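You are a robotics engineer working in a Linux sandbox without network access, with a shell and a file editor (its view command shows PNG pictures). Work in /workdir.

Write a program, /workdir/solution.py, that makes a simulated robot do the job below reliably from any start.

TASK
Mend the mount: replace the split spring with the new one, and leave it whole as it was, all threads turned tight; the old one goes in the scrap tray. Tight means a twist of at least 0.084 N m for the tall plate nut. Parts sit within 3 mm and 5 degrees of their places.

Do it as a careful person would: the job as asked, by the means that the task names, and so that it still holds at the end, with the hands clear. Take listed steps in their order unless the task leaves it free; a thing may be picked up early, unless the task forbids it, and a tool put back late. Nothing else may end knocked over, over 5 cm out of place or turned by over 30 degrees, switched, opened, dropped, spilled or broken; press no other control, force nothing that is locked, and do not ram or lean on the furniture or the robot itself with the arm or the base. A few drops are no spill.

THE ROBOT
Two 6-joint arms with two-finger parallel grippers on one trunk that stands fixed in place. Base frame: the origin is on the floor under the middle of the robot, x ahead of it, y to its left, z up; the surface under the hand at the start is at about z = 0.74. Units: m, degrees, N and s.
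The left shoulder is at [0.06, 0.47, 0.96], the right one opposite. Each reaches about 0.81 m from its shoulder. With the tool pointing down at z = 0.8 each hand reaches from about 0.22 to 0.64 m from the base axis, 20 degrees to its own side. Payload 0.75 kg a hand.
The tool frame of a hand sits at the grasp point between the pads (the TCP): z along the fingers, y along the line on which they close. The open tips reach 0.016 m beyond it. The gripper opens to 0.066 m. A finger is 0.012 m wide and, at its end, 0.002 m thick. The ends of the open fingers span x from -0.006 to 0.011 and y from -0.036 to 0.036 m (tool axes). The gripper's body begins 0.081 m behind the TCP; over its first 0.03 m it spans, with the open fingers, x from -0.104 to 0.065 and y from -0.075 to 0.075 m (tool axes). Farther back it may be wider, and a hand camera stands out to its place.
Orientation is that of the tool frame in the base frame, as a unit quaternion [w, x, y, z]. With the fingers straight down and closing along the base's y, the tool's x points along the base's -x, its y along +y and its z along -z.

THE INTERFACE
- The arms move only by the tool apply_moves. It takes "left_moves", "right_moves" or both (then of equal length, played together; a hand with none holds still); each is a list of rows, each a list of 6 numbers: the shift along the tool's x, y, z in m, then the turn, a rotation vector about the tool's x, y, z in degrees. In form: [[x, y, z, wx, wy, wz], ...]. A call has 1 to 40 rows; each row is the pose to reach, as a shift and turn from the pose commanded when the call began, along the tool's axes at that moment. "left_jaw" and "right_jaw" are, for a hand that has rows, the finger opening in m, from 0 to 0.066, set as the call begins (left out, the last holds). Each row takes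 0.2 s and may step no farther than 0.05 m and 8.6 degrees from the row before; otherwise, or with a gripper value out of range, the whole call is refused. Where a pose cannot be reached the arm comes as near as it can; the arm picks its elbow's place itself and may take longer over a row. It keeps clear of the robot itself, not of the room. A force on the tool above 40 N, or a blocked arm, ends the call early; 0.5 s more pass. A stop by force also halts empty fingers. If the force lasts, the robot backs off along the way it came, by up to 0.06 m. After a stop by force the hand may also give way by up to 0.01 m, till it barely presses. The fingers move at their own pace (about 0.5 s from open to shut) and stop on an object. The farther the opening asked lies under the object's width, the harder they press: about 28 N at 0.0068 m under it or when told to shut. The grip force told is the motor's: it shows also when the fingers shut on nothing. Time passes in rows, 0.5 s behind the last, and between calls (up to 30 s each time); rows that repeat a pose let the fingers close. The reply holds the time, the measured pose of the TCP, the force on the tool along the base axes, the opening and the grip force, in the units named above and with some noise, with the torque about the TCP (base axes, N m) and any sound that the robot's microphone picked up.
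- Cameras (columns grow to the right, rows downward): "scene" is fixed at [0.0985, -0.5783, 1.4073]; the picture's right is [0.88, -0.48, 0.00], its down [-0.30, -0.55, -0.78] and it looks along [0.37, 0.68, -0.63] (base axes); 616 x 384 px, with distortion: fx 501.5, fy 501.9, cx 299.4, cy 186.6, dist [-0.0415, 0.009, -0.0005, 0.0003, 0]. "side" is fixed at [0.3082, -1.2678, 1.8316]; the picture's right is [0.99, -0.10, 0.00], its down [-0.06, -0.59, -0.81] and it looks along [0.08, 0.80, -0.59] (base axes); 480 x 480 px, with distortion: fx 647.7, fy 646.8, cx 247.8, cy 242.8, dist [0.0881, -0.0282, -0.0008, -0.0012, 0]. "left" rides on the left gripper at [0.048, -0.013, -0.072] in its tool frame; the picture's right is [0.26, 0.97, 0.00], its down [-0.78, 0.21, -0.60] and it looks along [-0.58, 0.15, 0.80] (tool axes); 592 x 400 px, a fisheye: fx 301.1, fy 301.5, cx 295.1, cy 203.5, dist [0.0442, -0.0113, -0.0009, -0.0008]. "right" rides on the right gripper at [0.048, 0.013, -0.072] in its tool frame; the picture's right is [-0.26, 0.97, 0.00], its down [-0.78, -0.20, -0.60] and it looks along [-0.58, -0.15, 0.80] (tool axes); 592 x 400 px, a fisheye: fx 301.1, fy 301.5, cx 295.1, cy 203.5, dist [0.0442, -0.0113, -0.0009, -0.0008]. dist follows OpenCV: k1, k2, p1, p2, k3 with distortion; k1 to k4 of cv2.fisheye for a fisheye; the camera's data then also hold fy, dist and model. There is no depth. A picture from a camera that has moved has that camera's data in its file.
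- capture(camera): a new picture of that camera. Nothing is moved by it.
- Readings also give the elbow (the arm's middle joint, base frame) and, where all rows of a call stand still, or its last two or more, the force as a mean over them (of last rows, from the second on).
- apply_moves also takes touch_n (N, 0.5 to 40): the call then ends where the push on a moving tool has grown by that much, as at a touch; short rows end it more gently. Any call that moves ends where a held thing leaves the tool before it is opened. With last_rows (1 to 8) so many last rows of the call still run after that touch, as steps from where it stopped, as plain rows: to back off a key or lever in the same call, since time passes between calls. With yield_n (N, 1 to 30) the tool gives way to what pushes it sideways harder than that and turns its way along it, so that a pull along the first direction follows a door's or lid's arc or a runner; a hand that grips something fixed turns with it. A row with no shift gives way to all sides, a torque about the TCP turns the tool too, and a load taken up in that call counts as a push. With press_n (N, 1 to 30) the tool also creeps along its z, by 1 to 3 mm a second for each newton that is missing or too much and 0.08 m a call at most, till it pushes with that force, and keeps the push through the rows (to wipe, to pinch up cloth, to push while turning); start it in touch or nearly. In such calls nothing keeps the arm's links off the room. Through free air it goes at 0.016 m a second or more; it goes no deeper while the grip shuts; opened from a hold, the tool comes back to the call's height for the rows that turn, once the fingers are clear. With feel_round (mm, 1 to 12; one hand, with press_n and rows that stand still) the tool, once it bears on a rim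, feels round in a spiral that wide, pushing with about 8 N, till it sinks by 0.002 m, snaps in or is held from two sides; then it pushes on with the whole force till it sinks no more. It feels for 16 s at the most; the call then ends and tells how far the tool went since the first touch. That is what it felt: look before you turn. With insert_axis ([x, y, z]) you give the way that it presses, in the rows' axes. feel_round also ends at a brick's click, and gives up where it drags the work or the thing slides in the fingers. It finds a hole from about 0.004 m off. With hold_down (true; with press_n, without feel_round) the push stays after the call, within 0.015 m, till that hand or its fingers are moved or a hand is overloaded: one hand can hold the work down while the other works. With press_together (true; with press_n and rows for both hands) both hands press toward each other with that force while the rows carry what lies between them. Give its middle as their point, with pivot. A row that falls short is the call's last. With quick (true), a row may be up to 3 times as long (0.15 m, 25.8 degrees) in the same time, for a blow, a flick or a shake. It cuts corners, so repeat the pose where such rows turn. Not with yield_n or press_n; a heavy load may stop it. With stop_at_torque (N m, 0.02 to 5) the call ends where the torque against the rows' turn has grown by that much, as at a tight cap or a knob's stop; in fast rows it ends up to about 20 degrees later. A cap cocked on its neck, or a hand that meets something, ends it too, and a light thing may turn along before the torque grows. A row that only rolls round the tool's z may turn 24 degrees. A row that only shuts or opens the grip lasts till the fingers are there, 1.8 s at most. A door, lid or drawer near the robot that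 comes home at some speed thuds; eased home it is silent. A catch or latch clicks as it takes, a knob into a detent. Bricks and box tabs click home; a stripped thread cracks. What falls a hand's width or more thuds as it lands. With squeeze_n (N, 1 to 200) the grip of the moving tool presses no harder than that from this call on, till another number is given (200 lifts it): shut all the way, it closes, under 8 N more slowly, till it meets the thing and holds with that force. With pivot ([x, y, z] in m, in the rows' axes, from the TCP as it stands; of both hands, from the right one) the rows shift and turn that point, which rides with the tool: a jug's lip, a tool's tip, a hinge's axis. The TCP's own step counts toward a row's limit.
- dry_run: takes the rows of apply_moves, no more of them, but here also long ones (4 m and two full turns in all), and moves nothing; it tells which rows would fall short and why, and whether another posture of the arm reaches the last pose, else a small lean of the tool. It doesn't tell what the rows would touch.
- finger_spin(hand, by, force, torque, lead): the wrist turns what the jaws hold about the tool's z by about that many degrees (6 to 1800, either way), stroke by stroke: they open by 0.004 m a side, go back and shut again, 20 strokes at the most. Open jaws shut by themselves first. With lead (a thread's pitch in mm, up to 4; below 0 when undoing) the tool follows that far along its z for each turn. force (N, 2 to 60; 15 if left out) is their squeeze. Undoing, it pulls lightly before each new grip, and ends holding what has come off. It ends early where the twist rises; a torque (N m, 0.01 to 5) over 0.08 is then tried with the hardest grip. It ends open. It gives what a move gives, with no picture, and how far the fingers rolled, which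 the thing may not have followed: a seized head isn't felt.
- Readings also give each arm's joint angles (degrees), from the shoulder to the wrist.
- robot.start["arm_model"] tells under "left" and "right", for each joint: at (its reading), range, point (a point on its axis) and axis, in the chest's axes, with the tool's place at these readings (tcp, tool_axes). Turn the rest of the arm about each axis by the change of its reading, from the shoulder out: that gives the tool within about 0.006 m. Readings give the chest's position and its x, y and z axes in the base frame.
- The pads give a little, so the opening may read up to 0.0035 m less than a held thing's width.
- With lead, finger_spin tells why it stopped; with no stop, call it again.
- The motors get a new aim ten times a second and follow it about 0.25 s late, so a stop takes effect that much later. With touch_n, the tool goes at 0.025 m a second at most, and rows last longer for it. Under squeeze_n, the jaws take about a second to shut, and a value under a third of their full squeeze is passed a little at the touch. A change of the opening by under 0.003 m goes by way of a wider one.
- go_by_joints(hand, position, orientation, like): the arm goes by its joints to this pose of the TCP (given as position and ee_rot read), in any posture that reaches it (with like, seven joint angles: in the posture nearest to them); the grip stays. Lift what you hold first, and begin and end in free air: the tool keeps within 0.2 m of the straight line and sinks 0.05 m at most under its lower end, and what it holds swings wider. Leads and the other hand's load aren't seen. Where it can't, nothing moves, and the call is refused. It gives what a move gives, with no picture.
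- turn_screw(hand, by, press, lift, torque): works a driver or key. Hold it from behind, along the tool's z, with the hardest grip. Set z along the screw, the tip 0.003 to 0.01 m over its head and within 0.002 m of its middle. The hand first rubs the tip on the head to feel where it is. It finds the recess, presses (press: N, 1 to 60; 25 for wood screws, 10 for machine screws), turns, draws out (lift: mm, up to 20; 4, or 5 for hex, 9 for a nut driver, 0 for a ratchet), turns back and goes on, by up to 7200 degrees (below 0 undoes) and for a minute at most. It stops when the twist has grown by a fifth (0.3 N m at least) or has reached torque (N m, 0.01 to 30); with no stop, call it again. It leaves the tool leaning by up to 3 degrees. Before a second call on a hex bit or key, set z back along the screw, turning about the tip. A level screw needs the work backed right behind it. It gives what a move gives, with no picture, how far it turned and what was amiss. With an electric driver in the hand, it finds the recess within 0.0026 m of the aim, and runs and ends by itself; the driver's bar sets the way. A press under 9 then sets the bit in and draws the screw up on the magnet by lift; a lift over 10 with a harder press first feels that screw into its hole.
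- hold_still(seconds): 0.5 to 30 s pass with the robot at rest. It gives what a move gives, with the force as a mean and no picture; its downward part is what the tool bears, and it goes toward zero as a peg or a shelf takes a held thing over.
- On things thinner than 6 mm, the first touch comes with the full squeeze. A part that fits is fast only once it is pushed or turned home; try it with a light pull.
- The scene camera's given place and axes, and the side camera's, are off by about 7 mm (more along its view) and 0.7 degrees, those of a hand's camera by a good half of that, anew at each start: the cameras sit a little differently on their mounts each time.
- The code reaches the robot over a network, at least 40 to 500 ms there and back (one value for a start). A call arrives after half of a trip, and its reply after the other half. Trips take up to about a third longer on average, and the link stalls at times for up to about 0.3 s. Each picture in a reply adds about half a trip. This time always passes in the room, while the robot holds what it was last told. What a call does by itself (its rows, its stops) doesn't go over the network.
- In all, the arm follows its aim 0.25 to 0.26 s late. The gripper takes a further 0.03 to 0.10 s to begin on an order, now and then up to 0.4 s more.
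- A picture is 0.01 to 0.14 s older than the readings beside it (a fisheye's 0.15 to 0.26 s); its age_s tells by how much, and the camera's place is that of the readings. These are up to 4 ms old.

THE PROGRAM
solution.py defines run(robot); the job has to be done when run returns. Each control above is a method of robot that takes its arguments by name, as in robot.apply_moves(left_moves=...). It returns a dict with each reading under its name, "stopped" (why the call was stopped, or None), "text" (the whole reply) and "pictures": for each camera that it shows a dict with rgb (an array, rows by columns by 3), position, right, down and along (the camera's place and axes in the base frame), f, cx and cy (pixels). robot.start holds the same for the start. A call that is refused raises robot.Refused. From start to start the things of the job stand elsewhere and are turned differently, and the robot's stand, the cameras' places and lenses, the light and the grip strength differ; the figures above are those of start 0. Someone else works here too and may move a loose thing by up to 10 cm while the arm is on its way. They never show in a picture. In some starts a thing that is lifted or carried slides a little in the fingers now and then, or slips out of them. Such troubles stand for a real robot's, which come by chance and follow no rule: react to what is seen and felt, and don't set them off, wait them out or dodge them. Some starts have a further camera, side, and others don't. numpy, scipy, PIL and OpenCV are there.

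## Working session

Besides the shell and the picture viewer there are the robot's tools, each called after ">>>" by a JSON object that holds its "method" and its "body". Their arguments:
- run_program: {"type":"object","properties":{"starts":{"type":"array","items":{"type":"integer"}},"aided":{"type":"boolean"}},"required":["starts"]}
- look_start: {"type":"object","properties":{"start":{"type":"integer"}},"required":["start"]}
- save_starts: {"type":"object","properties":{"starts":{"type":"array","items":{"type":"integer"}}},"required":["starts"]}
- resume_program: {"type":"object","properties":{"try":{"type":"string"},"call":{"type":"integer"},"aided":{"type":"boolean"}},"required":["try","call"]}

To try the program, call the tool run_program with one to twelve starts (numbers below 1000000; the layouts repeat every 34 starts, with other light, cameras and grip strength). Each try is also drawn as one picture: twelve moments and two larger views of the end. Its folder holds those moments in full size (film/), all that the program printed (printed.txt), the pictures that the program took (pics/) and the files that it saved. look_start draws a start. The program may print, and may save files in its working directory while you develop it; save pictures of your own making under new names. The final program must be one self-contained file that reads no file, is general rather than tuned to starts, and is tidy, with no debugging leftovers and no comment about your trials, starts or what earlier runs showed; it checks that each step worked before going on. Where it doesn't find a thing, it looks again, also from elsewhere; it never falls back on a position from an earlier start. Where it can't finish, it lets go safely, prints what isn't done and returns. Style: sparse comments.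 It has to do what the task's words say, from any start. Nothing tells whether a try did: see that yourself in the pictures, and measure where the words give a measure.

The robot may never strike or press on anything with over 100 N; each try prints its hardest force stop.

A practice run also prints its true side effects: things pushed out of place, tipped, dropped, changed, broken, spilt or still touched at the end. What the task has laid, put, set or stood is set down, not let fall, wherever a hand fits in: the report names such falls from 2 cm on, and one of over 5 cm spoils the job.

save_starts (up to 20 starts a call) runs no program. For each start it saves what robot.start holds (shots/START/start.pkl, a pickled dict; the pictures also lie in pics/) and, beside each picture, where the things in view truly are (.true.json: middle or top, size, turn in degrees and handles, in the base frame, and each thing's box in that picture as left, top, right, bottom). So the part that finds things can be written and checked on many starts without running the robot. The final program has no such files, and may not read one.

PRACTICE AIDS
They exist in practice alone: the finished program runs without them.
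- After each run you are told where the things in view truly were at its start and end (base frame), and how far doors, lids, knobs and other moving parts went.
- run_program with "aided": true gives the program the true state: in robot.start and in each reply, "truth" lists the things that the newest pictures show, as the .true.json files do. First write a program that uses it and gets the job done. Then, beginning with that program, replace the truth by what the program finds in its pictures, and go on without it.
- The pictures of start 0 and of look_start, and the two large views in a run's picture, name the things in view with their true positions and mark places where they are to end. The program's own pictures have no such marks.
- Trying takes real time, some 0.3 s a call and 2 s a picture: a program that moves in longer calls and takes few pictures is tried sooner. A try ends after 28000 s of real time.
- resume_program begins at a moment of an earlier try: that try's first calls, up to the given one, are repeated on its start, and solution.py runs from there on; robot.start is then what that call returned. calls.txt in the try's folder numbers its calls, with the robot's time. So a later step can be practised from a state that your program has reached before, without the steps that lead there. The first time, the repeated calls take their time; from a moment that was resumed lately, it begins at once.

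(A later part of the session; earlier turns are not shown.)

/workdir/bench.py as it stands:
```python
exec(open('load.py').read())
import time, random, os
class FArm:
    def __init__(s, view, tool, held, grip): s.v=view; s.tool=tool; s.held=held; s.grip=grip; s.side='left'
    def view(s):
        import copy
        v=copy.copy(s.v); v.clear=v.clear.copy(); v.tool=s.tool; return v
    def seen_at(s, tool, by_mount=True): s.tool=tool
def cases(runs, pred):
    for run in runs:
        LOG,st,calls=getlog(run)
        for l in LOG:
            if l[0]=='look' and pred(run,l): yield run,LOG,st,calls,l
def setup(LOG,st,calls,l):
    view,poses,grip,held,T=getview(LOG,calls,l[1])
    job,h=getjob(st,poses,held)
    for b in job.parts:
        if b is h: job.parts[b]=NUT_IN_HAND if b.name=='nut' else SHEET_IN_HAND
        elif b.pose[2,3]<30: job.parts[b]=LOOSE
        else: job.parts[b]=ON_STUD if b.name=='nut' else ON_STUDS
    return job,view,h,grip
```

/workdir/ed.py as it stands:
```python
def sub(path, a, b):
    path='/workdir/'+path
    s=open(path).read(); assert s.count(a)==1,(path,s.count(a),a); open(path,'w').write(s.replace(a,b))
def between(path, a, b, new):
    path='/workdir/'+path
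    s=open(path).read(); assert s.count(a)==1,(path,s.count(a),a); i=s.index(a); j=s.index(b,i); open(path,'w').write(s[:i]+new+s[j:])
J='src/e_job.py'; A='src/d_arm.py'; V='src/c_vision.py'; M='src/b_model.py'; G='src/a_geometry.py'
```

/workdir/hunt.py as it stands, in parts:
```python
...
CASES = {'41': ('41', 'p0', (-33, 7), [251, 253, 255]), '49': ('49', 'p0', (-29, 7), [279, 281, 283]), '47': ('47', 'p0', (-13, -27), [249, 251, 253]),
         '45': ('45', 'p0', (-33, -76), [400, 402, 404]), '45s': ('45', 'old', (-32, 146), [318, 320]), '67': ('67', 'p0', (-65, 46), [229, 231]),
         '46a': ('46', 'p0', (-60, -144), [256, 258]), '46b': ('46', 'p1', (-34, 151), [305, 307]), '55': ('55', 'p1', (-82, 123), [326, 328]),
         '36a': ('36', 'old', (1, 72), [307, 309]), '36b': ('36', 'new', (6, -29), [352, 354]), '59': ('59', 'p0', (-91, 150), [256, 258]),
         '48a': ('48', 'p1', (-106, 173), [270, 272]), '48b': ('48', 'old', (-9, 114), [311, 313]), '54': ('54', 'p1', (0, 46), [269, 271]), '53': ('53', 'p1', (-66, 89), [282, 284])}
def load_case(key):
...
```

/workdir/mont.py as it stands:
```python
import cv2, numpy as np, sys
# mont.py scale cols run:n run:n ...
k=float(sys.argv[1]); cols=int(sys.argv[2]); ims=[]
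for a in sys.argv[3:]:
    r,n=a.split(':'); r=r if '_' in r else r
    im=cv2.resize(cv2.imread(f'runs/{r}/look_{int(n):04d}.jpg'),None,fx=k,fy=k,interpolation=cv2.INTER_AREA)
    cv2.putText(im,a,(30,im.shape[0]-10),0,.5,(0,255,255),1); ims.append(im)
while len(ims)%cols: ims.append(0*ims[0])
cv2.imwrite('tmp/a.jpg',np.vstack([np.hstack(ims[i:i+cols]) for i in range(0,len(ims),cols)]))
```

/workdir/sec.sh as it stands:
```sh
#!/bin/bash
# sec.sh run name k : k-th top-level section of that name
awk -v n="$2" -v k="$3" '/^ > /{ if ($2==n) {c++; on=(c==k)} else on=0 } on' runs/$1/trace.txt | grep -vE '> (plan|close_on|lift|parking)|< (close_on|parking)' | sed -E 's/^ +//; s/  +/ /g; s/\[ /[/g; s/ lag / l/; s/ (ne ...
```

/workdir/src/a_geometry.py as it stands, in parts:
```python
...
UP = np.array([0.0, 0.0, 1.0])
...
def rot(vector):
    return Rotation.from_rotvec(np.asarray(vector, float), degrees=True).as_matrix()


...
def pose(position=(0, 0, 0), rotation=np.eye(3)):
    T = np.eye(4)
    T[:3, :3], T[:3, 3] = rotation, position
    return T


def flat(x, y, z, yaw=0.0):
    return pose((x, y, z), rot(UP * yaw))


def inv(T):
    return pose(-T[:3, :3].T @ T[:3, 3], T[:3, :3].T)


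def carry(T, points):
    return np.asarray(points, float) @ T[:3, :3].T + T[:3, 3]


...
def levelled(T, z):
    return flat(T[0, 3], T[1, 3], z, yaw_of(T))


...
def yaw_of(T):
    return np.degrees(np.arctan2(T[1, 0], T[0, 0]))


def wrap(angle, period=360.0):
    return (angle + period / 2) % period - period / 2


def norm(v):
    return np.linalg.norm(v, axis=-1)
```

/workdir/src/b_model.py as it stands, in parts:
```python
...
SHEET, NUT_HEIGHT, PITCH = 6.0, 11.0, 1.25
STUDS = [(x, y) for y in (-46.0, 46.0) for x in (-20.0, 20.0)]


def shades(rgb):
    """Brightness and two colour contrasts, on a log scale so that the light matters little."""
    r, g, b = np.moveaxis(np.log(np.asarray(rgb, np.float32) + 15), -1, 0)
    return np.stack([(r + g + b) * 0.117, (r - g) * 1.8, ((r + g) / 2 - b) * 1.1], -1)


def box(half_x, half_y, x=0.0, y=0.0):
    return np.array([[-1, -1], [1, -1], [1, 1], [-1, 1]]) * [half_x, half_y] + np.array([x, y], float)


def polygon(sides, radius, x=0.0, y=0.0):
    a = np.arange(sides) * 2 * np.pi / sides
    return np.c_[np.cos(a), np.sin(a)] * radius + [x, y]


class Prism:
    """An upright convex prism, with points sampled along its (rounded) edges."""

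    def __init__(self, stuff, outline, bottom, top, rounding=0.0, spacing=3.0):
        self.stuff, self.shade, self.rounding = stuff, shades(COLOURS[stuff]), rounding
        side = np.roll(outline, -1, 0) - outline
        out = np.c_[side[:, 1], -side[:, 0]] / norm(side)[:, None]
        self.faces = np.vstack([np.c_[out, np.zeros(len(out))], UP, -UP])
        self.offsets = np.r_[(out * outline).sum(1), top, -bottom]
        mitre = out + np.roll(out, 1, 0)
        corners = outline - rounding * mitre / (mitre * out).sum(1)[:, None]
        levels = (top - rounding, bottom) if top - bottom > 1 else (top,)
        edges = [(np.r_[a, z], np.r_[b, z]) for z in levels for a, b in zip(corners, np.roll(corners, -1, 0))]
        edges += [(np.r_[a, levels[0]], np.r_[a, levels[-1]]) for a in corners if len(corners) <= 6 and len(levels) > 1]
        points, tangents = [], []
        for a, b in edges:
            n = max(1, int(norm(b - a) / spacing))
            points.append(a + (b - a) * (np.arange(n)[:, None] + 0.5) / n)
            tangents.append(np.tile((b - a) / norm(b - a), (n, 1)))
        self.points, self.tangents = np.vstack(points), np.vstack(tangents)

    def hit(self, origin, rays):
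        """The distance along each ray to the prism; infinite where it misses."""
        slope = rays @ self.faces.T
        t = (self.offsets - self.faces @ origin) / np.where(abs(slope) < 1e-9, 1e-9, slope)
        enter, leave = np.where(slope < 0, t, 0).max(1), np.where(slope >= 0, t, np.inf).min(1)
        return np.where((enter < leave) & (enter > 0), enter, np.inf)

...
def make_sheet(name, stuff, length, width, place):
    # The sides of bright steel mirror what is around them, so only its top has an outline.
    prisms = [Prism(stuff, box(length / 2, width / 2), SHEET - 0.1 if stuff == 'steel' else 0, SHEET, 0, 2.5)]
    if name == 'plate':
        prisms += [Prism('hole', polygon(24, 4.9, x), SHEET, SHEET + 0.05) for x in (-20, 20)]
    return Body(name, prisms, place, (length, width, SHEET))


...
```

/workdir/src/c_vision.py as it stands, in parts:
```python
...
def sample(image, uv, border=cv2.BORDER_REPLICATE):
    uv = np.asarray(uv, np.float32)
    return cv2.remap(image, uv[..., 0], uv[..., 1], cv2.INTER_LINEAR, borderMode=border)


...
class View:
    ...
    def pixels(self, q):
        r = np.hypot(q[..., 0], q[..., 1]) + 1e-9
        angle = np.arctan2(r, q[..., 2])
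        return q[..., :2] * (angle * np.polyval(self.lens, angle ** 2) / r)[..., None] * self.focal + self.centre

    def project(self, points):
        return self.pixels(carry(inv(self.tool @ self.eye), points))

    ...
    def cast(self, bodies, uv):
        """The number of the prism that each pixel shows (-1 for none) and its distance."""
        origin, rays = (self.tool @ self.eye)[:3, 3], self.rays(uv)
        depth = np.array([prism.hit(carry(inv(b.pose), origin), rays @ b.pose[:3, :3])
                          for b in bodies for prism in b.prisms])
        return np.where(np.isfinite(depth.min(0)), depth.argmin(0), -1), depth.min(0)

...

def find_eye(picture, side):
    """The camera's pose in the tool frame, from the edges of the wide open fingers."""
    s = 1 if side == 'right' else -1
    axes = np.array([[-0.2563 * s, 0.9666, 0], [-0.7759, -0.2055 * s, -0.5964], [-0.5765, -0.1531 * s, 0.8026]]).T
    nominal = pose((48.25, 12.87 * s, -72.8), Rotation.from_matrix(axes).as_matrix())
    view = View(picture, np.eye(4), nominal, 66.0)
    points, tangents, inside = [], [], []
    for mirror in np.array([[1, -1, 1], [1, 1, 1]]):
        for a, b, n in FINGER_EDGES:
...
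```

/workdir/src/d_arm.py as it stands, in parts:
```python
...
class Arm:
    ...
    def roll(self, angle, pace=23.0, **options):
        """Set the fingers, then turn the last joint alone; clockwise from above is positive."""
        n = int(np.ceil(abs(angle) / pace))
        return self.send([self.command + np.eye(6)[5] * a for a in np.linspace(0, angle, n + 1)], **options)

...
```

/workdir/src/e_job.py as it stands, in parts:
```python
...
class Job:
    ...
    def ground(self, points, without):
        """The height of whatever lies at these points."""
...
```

View /workdir/tmp/a.jpg

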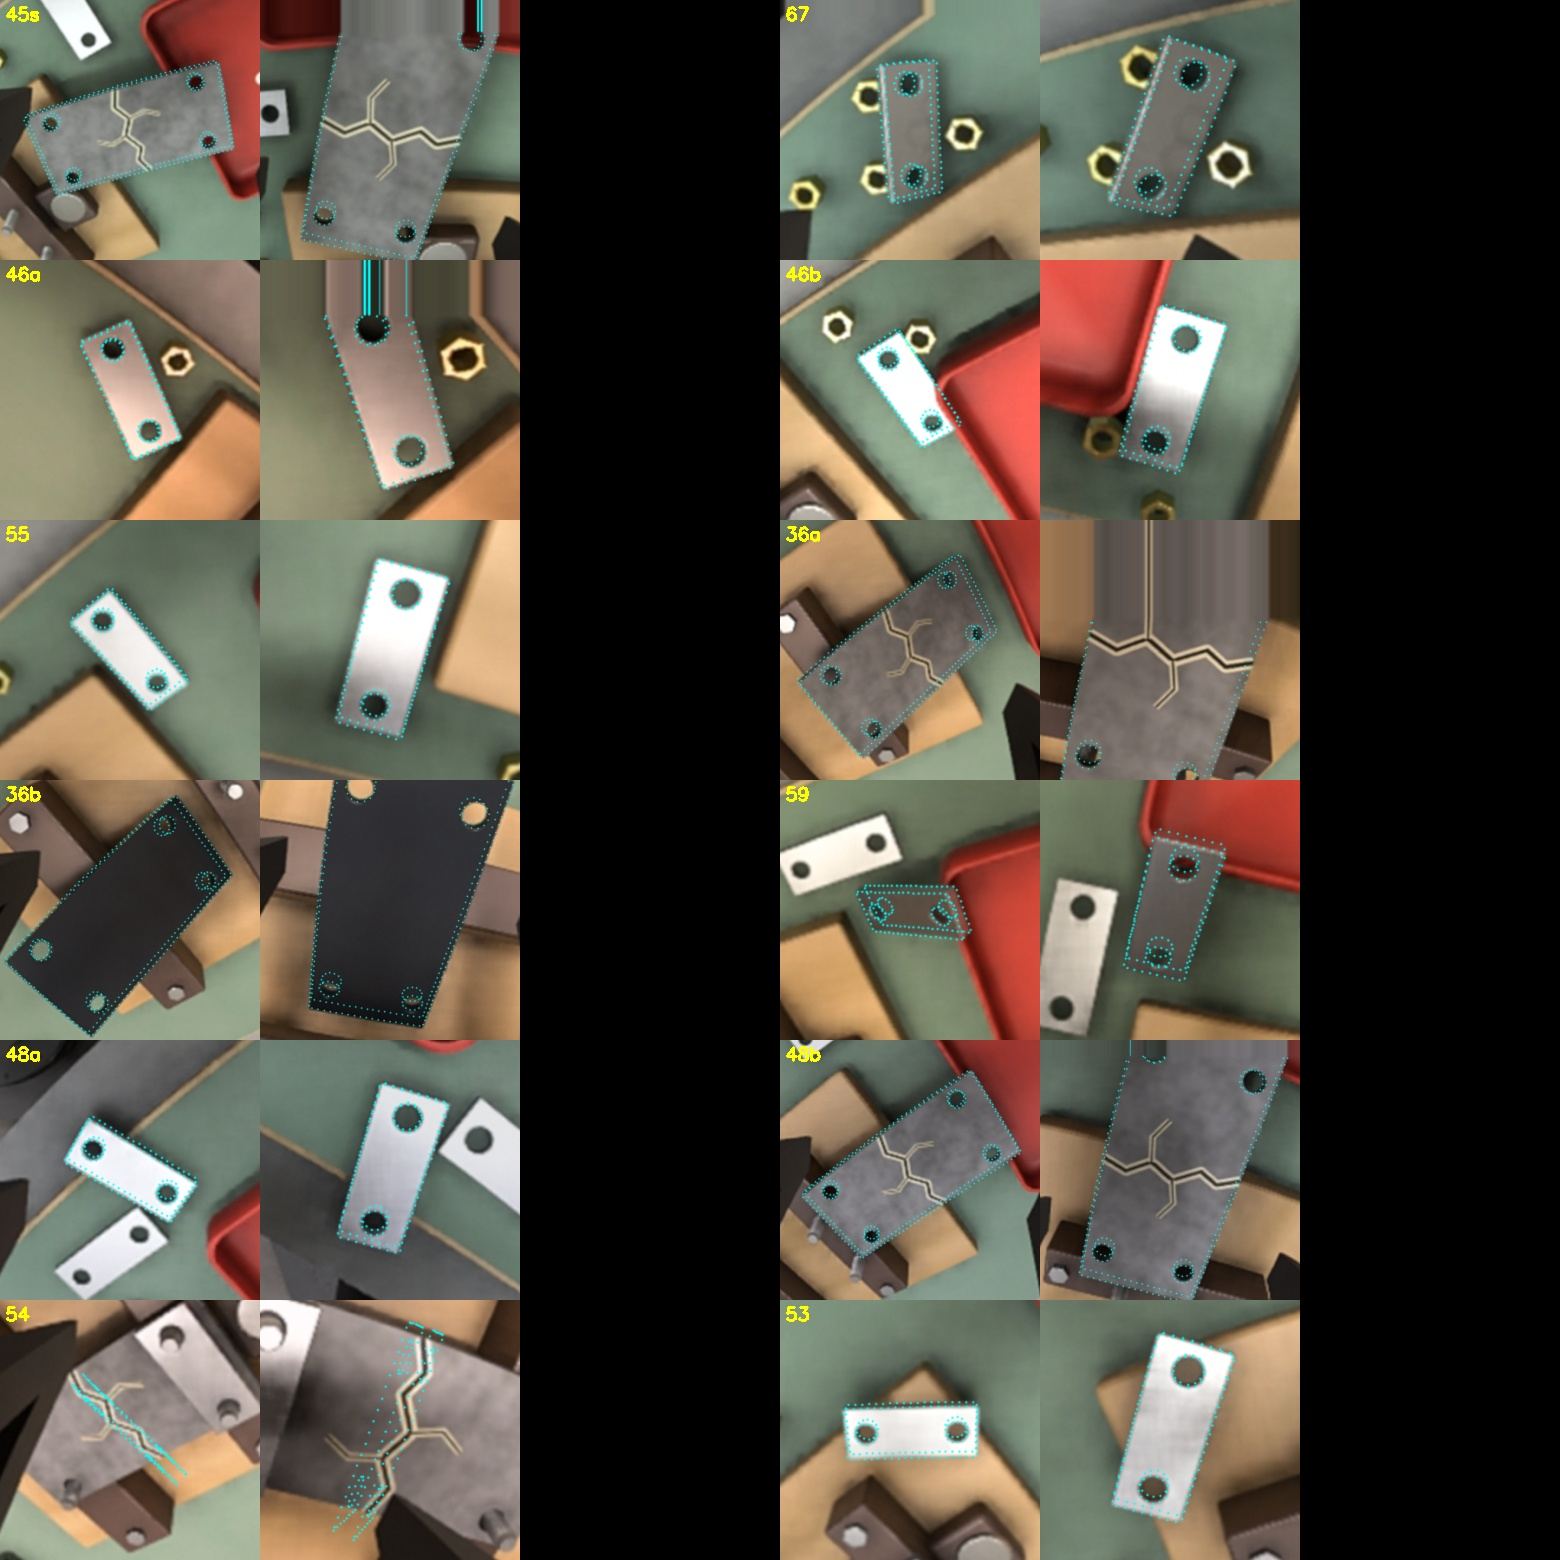

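```bash
cd /workdir && ./sec.sh 017_start45 scrap 2 190 | tail -32; python mont.py .5 3 017_start45:331 017_start45:333 017_start45:335 017_start45:$(./sec.sh 017_start45 scrap 2 190 | grep LOOK | tail -1 | cut -d' ' -f1 | tr -d '#')
```

```text
> reach_for (left, split spring[-30. 147. 31.], [-3. 0. 15.]) t=662
#319 move l t[-32.1 145.2 98.1] y76.2 q6 65 l0.6 o66.1/0 Fz1 T-0.08
#320 LOOK corr [-1. -0.4 -1.9 -0.4 -0.1 -0.1] mo265/404 sp87/106 
#321 move l t[-28.5 144.5 54.1] y76.0 q6 66 l0.3 o66.1/0 Fz4 T-0.01
#322 LOOK corr [-0.1 0.4 -0.6 0. 0.2 -0.3] mo242/355 sp90/108 
#323 move l t[-30.3 144.7 41.7] y75.9 q6 66 l-0.3 o66.1/0 Fz3 T-0.09
#324 move l t[-29.8 144. 28.1] y76.8 q6 65 l0.1 o66.1/0 Fz3 T-0.05
< reach_for True
#325 jaws l t[-30.1 143.8 27.6] y76.4 q6 66 l-0.5 o57.0/31 Fz3 T-0.05
< pick left
#326 move l H[-31. 148.8 38.5] y76.6 q6 65 l-0.3 o57.0/31 Fz-7 T0.08
#327 move l H[-29.9 146.7 47. ] y76.5 q6 65 l0.3 o57.0/31 Fz-8 T0.01
#328 move l H[-29. 146.3 57.1] y76.3 q6 65 l0.3 o57.0/31 Fz-7 T0.05
#329 move l H[-28.4 146.4 104.4] y76.3 q6 65 l-0.3 o57.0/31 Fz-7 T0.04
< fetch left
#330 move l H[-54.4 234.4 108.7] y68.3 q6 77 l0.1 o57.0/31 Fz-3 T0.08
#331 LOOK corr [-0.1 -0.6 0.9 0.1 0.1 0.1] mo150/236 grip [-0.6 0.3 0.3] G[2.5 14. ] H[-54.9 233.4 109.3]
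> identify (<<run_path>.View object at 0x7, tray[-57. 235. 0.], 130) t=704
< identify True
#332 move l H[-58. 236.4 99.6] y91.2 q6 55 l0.1 o57.0/31 Fz2 T0.07
#333 LOOK corr [0.5 0.4 -0.5 -0.3 0.1 0.1] mo275/443 grip [0.5 -0.2 -0.2] G[3. 13.7] H[-57.5 237.3 99.4]
> set_down (left, [-57. 238. 4.]) t=713
#334 move l H[-54.5 237.9 106.8] y91.1 q6 54 l0.2 o57.0/31 Fz-5 T0.00
#335 LOOK corr [-0.7 -0.3 0.9 0.1 -0. 0.1] mo272/424 grip [-0.2 -0. 0.1] G[2.7 13.7] H[-55.1 237.4 107.8]
#336 move l H[-56.1 236.5 29.8] y90.4 q6 56 l0.2 o57.1/31 Fz33 T-0.14
#337 LOOK corr [-0.3 0. -0.8 -0.2 -0. -0.5] mo127/204 grip [-14.4 -0.3 1.6] G[-11.7 13.4] H[-56.2 222.1 29.5]
!!#338 apply_moves t=735.1 stopped=stopped in row 4 (left hand): the force on the tool passed its limit at 46 N (the readings are from after the | 
#338 move l H[-54.1 221.1 31. ] y90.0 q6 56 l0.0 o57.2/31 Fz2 T0.08
#339 relax l H[-53.5 220.4 32. ] y89.9 q6 56 l-0.0 o57.2/31 Fz-7 T0.00
#340 jaws l t[-53.1 231.6 29.6] y90.5 q6 56 l-0.0 o66.3/0 Fz-6 T-0.02
#341 move l t[-49.9 229.9 65.2] y90.3 q6 56 l-0.3 o66.3/0 Fz-6 T0.07
#342 LOOK corr [-0.1 0.6 -0.9 -0.1 0.2 0.2] mo294/443 sp42/98 
```

View /workdir/tmp/a.jpg

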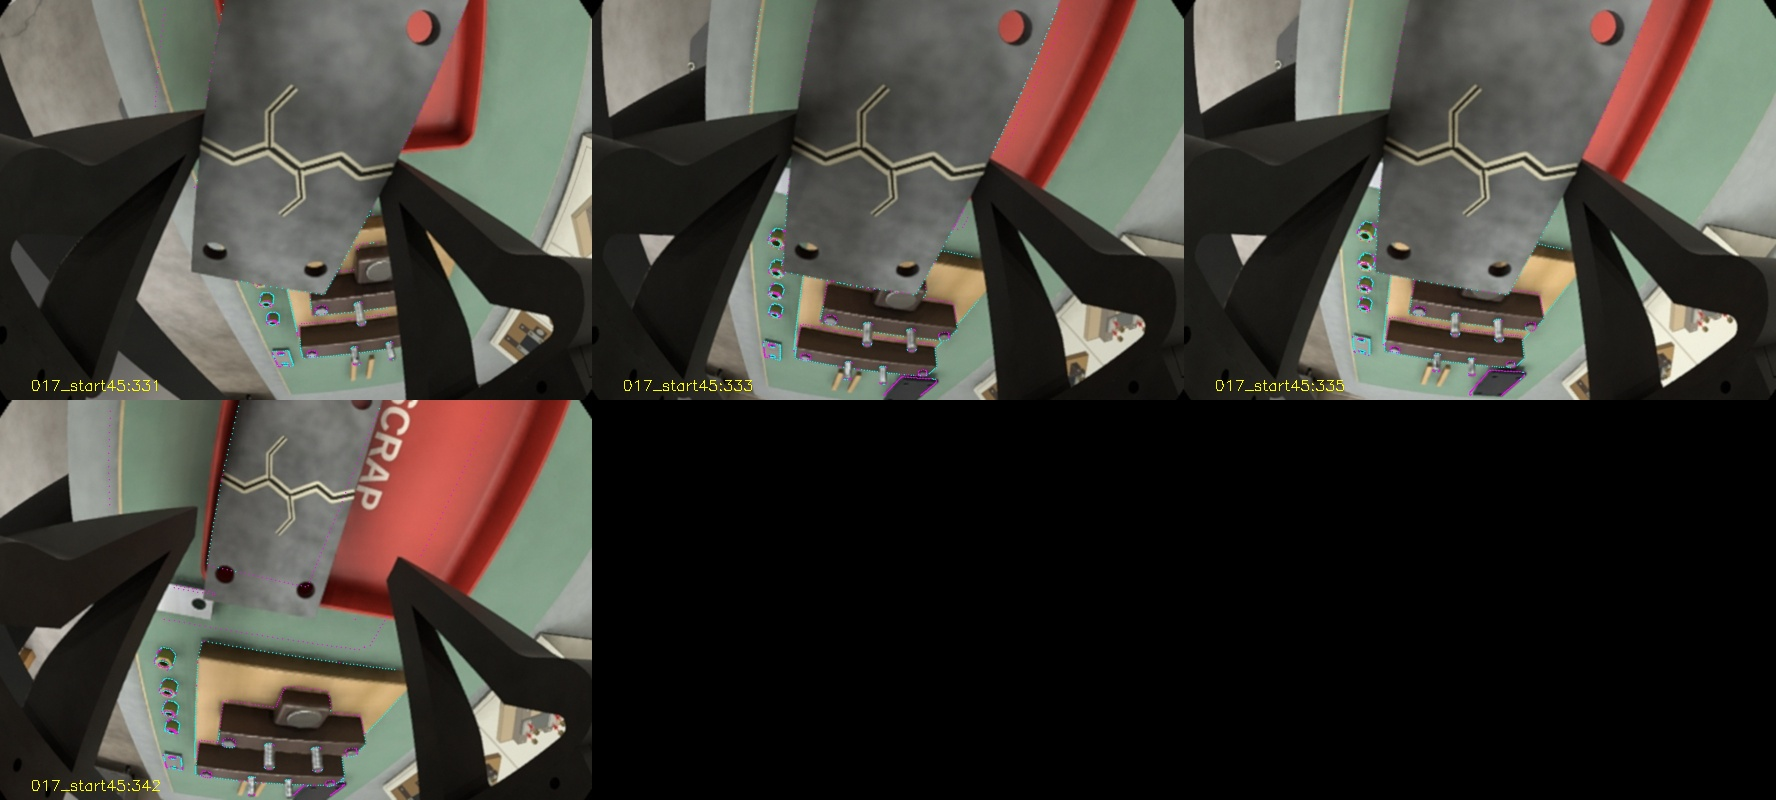

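```bash
cd /workdir && for d in runs/016_start* runs/017_start{45,48,36,53,54,59}; do echo -n "$(basename $d): "; awk '/^ > scrap/{on=1;next} /^ > /{on=0} on' $d/trace.txt | grep -E "LOOK|identify (True|False)" | grep -oE "tr[0-9]+/[0-9]+|identify \w+|sp[0-9]+/[0-9]+" | tr '\n' ' '; echo; done; for d in runs/016_start*; do grep -B3 " relax " $d/trace.txt | grep -E "move . H" | awk '{print}' | sed -E 's/.*H\[ *([-0-9.]+) +([-0-9.]+) +([-0-9.]+) *\].*/\3/' | awk '$1<40' | tr '\n' ' '; echo; done | head -5
```

```text
016_start10: sp100/117 sp93/106 tr26/26 identify True sp119/119 
016_start13: sp109/109 sp100/100 tr24/24 sp112/112 
016_start2: sp113/113 sp103/105 tr27/29 sp115/115 
016_start20: sp111/112 sp104/104 tr24/24 sp111/112 
016_start25: sp115/115 sp103/104 tr24/24 sp111/111 
016_start26: sp119/120 sp105/107 tr27/28 sp117/118 
016_start27: sp112/115 sp100/100 tr24/24 sp110/110 
016_start31: sp110/111 sp102/102 tr23/24 sp111/111 
016_start32: sp118/118 sp102/102 tr23/25 sp110/110 
016_start43: sp98/111 sp91/103 sp100/111 sp96/109 tr21/26 identify True sp115/115 
016_start5: sp110/124 sp92/104 tr81/90 sp107/117 
016_start8: sp96/110 sp89/103 tr63/71 sp121/121 
017_start45: sp97/108 sp95/106 sp87/106 sp90/108 tr3/39 identify True tr51/98 sp42/98 
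017_start48: sp117/117 sp104/104 sp97/106 sp96/104 tr7/31 identify False identify True tr62/73 sp110/110 
017_start36: sp109/110 sp102/102 sp81/82 sp81/82 tr26/26 tr92/95 sp108/108 
017_start53: sp112/112 sp102/102 tr23/23 sp110/110 
017_start54: sp115/120 sp105/109 tr32/34 sp114/114 
017_start59: sp118/118 sp106/106 tr32/33 sp123/123 
17.4 0.8 -0. -0.9 -0.9 0.2 0.2 1.1 0.6 0.8 0.5 15.2 1.2 7.9 5.8 
1.9 -0.2 1.7 -0.4 -0.6 1.4 1.1 0.2 -0.2 -0.4 1.1 0.9 1. 0. 6.1 5.7 
0.3 -1.4 -2.4 -3.9 -4.2 11.7 2.7 13.2 1.5 0.7 -0.7 2.4 -0.5 16.6 6.4 1.6 -0. 
1.1 0.6 1.3 -0.7 -1. 12.3 2.7 1.7 1. 0.2 0.6 -0.4 1.9 0.4 5.6 5.1 
1. 0.7 0.8 0.3 1.3 0. 3.2 0.1 0.8 -0.6 12.2 3.6 5.5 5.1 3. 3. 
```

```bash
cd /workdir && python - <<'E'
import re,glob,collections,numpy as np
S=collections.defaultdict(list)
for f in glob.glob('runs/01[346]_start*/trace.txt'):
    top=None
    for l in open(f):
        m=re.match(r' > (\w+) \(?(\w+ ?\w*)?',l)
        if m: top=(m.group(1),(m.group(2) or '')[:2])
        if 'LOOK' in l and 'grip' not in l and top and top[0] in('put_on','put_aside','scrap','screw_on'):
            for n,a,b in re.findall(r' (pl|ne|sp|nu)(\d+)/(\d+)',l):
                if n==top[1] and 'nutz' not in l: S[top].append((int(a)/int(b),int(b),f.split('/')[1],l.split()[0]))
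for k,v in S.items():
    v.sort(); print(k,len(v),[('%.2f/%d'%x[:2],x[2][1:],x[3]) for x in v[:5]], 'p10 %.2f'%v[len(v)//10][0])
E
```

```text
('put_aside', 'nu') 140 [('0.04/77', '13_start5', '#180'), ('0.74/74', '13_start19', '#212'), ('0.76/74', '13_start1', '#240'), ('0.76/72', '13_start3', '#237'), ('0.81/73', '13_start1', '#189')] p10 0.85
('put_aside', 'pl') 210 [('0.25/71', '13_start3', '#287'), ('0.47/53', '14_start5', '#251'), ('0.52/56', '13_start5', '#243'), ('0.53/55', '13_start19', '#218'), ('0.54/56', '13_start19', '#216')] p10 0.77
('scrap', 'sp') 97 [('0.84/122', '13_start1', '#294'), ('0.85/120', '13_start6', '#292'), ('0.85/117', '16_start10', '#301'), ('0.86/132', '13_start1', '#292'), ('0.86/103', '16_start8', '#318')] p10 0.87
('put_on', 'ne') 73 [('0.00/120', '13_start20', '#276'), ('0.00/147', '13_start20', '#274'), ('0.24/112', '14_start25', '#339'), ('0.28/147', '14_start20', '#320'), ('0.34/70', '14_start25', '#330')] p10 0.47
('put_on', 'pl') 119 [('0.00/112', '13_start20', '#380'), ('0.12/74', '16_start20', '#376'), ('0.29/94', '13_start19', '#376'), ('0.35/112', '14_start19', '#365'), ('0.43/88', '13_start19', '#382')] p10 0.60
('screw_on', 'nu') 233 [('0.00/75', '14_start6', '#423'), ('0.05/79', '16_start27', '#413'), ('0.40/63', '13_start1', '#598'), ('0.48/65', '13_start1', '#596'), ('0.48/54', '13_start1', '#616')] p10 0.60
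```

```bash
cd /workdir && cat > e8.py <<'E'
from ed import *
# ---- model
sub(M, '''class Prism:
''', '''def points_on(edges, spacing):
    """Points about so far apart along these edges, and the edges' directions there."""
    points, tangents = [], []
    for a, b in edges:
        n = max(1, int(norm(b - a) / spacing))
        points.append(a + (b - a) * (np.arange(n)[:, None] + 0.5) / n)
        tangents.append(np.tile((b - a) / norm(b - a), (n, 1)))
    return np.vstack(points), np.vstack(tangents)


class Prism:
''')
between(M, "        edges = [(np.r_[a, z], np.r_[b, z])", "    def hit(", '''        self.edges = [(np.r_[a, z], np.r_[b, z]) for z in levels for a, b in zip(corners, np.roll(corners, -1, 0))]
        if len(corners) <= 6 and len(levels) > 1:
            self.edges += [(np.r_[a, levels[0]], np.r_[a, bottom]) for a in corners]
        self.points, self.tangents = points_on(self.edges, spacing)

''')
sub(M, "STUDS = [(x, y) for y in (-46.0, 46.0) for x in (-20.0, 20.0)]\n", "STUDS = [(x, y) for y in (-46.0, 46.0) for x in (-20.0, 20.0)]\nPLATE_HOLES, SPRING_HOLES = [(-20, 0), (20, 0)], [(y, x) for x, y in STUDS]\n")
sub(M, "[Prism('hole', polygon(24, 4.9, x), SHEET, SHEET + 0.05) for x in (-20, 20)]", "[Prism('hole', polygon(24, 4.9, *hole), SHEET, SHEET + 0.05) for hole in PLATE_HOLES]")
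# ---- vision
sub(V, '''def find_eye(picture, side):''', '''class Hunt:
    """Finds a sheet in any pose, by the edges that it adds to pictures from several sides."""
    NEUTRAL = 0.3      # what a hidden edge counts, or one that something else may have made

    def __init__(self, views, body, others, ground):
        self.views, self.body, self.random = views, body, np.random.default_rng(0)
        self.edges = [self.fresh_edges(view, others) for view in views]
        self.corner = body.pose[:2, 3] - 300
        cells = np.mgrid[:600:2, :600:2, :1].reshape(3, -1).T + np.r_[self.corner, 0]
        tops = ground(cells, body).reshape(300, 300)
        self.grounds = np.array([cv2.morphologyEx(tops, cv2.MORPH_OPEN, np.ones((7, 7))), tops])

    @staticmethod
    def direction(along):
        return np.round(np.arctan2(-along[..., 0], along[..., 1]) * 8 / np.pi).astype(int) % 8

    def fresh_edges(self, view, others):
        """For each of eight directions, where a picture has an edge that the other bodies do not explain."""
        points, tangents = points_on([carry(b.pose, e) for b in others for p in b.prisms for e in p.edges], 3)
        shown = view.cast(others, view.project(points))[1] > norm(points - (view.tool @ view.eye)[:3, 3]) - 5
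        strokes = np.stack([view.project(points + s * tangents)[shown] for s in (-1.6, 1.6)], 1)
        soft = shades(cv2.GaussianBlur(view.rgb, (0, 0), 0.9))
        gx, gy, edges = cv2.Sobel(soft, -1, 1, 0), cv2.Sobel(soft, -1, 0, 1), []
        grid = np.mgrid[:soft.shape[1], :soft.shape[0]].T
        for k, normal in enumerate(polygon(16, 1)[:8]):
            across, along = norm(gx * normal[0] + gy * normal[1]), norm(gy * normal[0] - gx * normal[1])
            ridge = across >= np.maximum(sample(across, grid + normal), sample(across, grid - normal))
            parallel = abs(wrap(self.direction(strokes[:, 1] - strokes[:, 0]) - k, 8)) <= 1
            most = cv2.polylines(np.ones_like(across), list(strokes[parallel].round().astype(np.int32)), False, self.NEUTRAL, 4)
            edges.append(np.where(view.clear, np.clip(10 * (across - along) - 0.3, 0, most) * ridge, self.NEUTRAL))
        return edges

    def judge(self, blur):
        """A function that tells which share of the sheet's edges shows, to within so many pixels."""
        holes = PLATE_HOLES if self.body.name == 'plate' else SPRING_HOLES
        rims = [box(*self.body.size[:2] / 2)] + [polygon(4 if blur > 4 else 8, 5.1, *hole) for hole in holes]
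        edges = [edge for rim in rims for edge in Prism('steel', rim, 0, 0).edges]
        points, tangents = points_on(edges, self.body.size[1] / (2.5 if blur > 4 else 5))
        discs = [cv2.getStructuringElement(cv2.MORPH_ELLIPSE, (2 * r + 1,) * 2) for r in range(blur + 1)]
        images = [np.array([np.max([cv2.dilate(image, disc) * (1 - (r / len(discs)) ** 2) for r, disc in enumerate(discs)], 0)
                            for image in edges]) for edges in self.edges]

        def share(middles, turns):
            total = weights = 0
            for view, image in zip(self.views, images):
                camera = inv(view.tool @ view.eye)
                middle, axes = carry(camera, middles), (camera[:3, :3] @ turns).transpose(0, 2, 1)
                facing = -(axes[:, 2] * middle).sum(1) / norm(middle)
                face = (middle + axes[:, 2] * np.sign(facing)[:, None] * SHEET / 2)[:, None] + points @ axes
                uv = view.pixels(face)
                u, v = uv.round().astype(int).clip(0, np.array(image.shape[:0:-1]) - 1).transpose(2, 0, 1)
                weight = np.clip(4 * abs(facing), 0, 1)
                found = image[self.direction(view.pixels(face + tangents @ axes) - uv), v, u].mean(1)
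                total, weights = total + found * weight + self.NEUTRAL * (1 - weight) / 4, weights + weight + (1 - weight) / 4
            return total / weights
        return share

    def floors(self, middles, turns):
        """How high its middle lies in these poses, if thin things go through it, and if they bear it."""
        points = np.mgrid[-0.45:0.45:9j, -0.42:0.42:4j, -0.5:0.5:2j].reshape(3, -1).T * self.body.size
        points = points @ turns.transpose(0, 2, 1)
        cell = ((points[..., :2] + middles[:, None, :2] - self.corner) / 2).round().astype(int).clip(0, 299)
        return (self.grounds[:, cell[..., 0], cell[..., 1]] - points[..., 2]).max(2)

    def run(self, count=80000):
        """Scatter poses round the last place and improve the best. Returns the pose and its share."""
        def turned(angles):
            return Rotation.from_rotvec(angles, degrees=True).as_matrix()

        random = self.random
        turns = turned(UP * (yaw_of(self.body.pose) + random.uniform(-90, 90, (count, 1))))
        turns = turns @ turned(random.normal(size=(count, 3)) * [1, 1, 0] * random.choice([0, 10, 25, 60], (count, 1)))
        middles = self.body.pose[:3, 3] + random.normal(size=(count, 3)) * random.choice([15, 30, 60], (count, 1))
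        share, scores = self.judge(8), np.zeros(count)
        for part in np.array_split(np.arange(count), 40):
            middles[part, 2] = random.uniform(*self.floors(middles[part], turns[part]))
            scores[part] = share(middles[part], turns[part])
        for count, blur, rounds in ((1500, 8, 25), (400, 4, 50), (60, 2, 100)):
            best, share = np.argsort(-scores)[:count], self.judge(blur)
            middles, turns = middles[best], turns[best]
            scores = share(middles, turns)
            for _ in range(rounds):
                steps = random.normal(size=(2, count, 3)) * random.uniform(0.1, 0.5, (count, 1)) * blur
                middle, turn = middles + steps[0], turns @ turned(steps[1] * 100 / self.body.size[[1, 0, 0]])
                middle[:, 2] = np.clip(middle[:, 2], *self.floors(middle, turn) + [[-4], [3]])
                score = share(middle, turn)
                better = score > scores
                middles[better], turns[better], scores[better] = middle[better], turn[better], score[better]
        middle, turn = middles[scores.argmax()], turns[scores.argmax()]
        turn = turn if turn[2, 2] > 0 else turn @ rot((180, 0, 0))
        return pose(middle, turn) @ flat(0, 0, -SHEET / 2), scores.max()


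def find_eye(picture, side):''')
E
python e8.py && cat > t32.py <<'E'
__name__='x'
exec(open('hunt.py').read())
rows=[]
todo=sys.argv[2:] or list(CASES)
if sys.argv[1]=='fp':
  for key,c in (('41',(60,-40)),('41',(-90,110)),('41',(-110,-120)),('49',(100,60)),('47',(100,80)),('47',(-120,60)),('45',(30,160)),('45',(0,-200))):
    job, views, body, centre = load_case(key)
    t=Hunt(views,body,[b for b in job.bodies if b is not body],job.ground).run(20000)[0]
    body.pose=t; import copy
    for b in (copy.copy(body), job.new) if key!='45' else (copy.copy(body),job.old):
        keep=b.pose; b.pose=flat(*c,0)
        T,s=Hunt(views,b,[x for x in job.bodies if x is not b],job.ground).run(); b.pose=keep
        print(key,b.name,c,T[:3,3],'%.2f'%s,flush=True)
else:
  for key in todo:
    job, views, body, centre = load_case(key); t=time.time()
    body.pose=levelled(body.pose,0); body.pose[:2,3]=centre
    T,s=Hunt(views,body,[b for b in job.bodies if b is not body],job.ground).run(); T=T@flat(0,0,3)
    print(key, body.name, T[:3, 3], 'normal', T[:3, 2], 'x', T[:3, 0], 'score %.2f t %.0f' % (s, time.time() - t), flush=True)
E
(python t32.py fp > tmp/h2.txt & python t32.py all; wait); cat tmp/h2.txt
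```

```text
41 plate [-36.24  -3.41  44.37] normal [-0.89 -0.01  0.46] x [-0.46 -0.01 -0.89] score 0.75 t 20
49 plate [-35.73   5.95  44.74] normal [-0.85  0.04  0.53] x [0.5  0.37 0.78] score 0.84 t 20
47 plate [-14.07 -26.51  54.7 ] normal [-0. -0.  1.] x [0.98 0.19 0.  ] score 0.92 t 20
45 plate [-10.3  -73.75  29.7 ] normal [0.07 1.   0.03] x [ 1.   -0.07  0.  ] score 0.68 t 21
45s split spring [-29.34 147.2   34.07] normal [-0.03  0.06  1.  ] x [ 0.23  0.97 -0.05] score 0.68 t 16
67 plate [-116.88   54.31    7.66] normal [0.36 0.5  0.78] x [ 0.83 -0.56 -0.02] score 0.89 t 18
46a plate [ -61.79 -146.39   11.4 ] normal [-0.33 -0.18  0.93] x [0.47 0.82 0.33] score 0.87 t 15
46b plate [-20.22 152.13   1.77] normal [-0.    0.04  1.  ] x [ 1.   -0.03  0.01] score 0.84 t 16
55 plate [-79.38 126.55   3.88] normal [0.02 0.01 1.  ] x [ 1.    0.   -0.02] score 0.94 t 15
36a split spring [ 0.07 93.92 38.65] normal [-0.03  0.58  0.81] x [-0.02  0.81 -0.58] score 0.76 t 19
36b new spring [  2.7  -29.69  56.44] normal [0.01 0.62 0.79] x [ 0.01  0.79 -0.62] score 0.85 t 21
59 plate [-80.39 145.2   17.46] normal [ 0.02 -0.57  0.82] x [0.01 0.82 0.57] score 0.89 t 17
48a plate [-140.37  161.02    3.43] normal [-0.03  0.01  1.  ] x [0.96 0.28 0.03] score 0.96 t 18
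48b split spring [-13.97 113.29  39.87] normal [-0.02  0.16  0.99] x [-0.02  0.99 -0.16] score 0.79 t 17
54 plate [-0.1  46.14 54.87] normal [ 0.01 -0.06  1.  ] x [ 1.    0.01 -0.01] score 0.85 t 17
53 plate [-67.24  87.87  20.35] normal [-0.    0.07  1.  ] x [ 0.61  0.79 -0.05] score 0.93 t 19
41 plate (60, -40) [238.14 -36.68   1.87] 0.79
41 new spring (60, -40) [231.78  31.27   4.05] 0.65
41 plate (-90, 110) [-168.24   44.91    3.47] 0.51
41 new spring (-90, 110) [-168.87   62.88   43.63] 0.45
41 plate (-110, -120) [-126.83 -187.82   11.04] 0.56
41 new spring (-110, -120) [-141.3  -143.89   24.15] 0.41
49 plate (100, 60) [255.06 -55.98   9.21] 0.72
49 new spring (100, 60) [250.01 -11.83   3.92] 0.62
47 plate (100, 80) [251.55 159.69  -0.51] 0.77
47 new spring (100, 80) [242.05   0.81   5.63] 0.63
47 plate (-120, 60) [-235.94   11.2    14.07] 0.54
47 new spring (-120, 60) [-203.2    24.43   42.04] 0.45
45 plate (30, 160) [ 38.04 212.66  10.17] 0.70
45 split spring (30, 160) [ -2.62 173.03  33.25] 0.51
45 plate (0, -200) [ 235.79 -162.52   -0.84] 0.59
45 split spring (0, -200) [262.9  -67.08   6.85] 0.41
```

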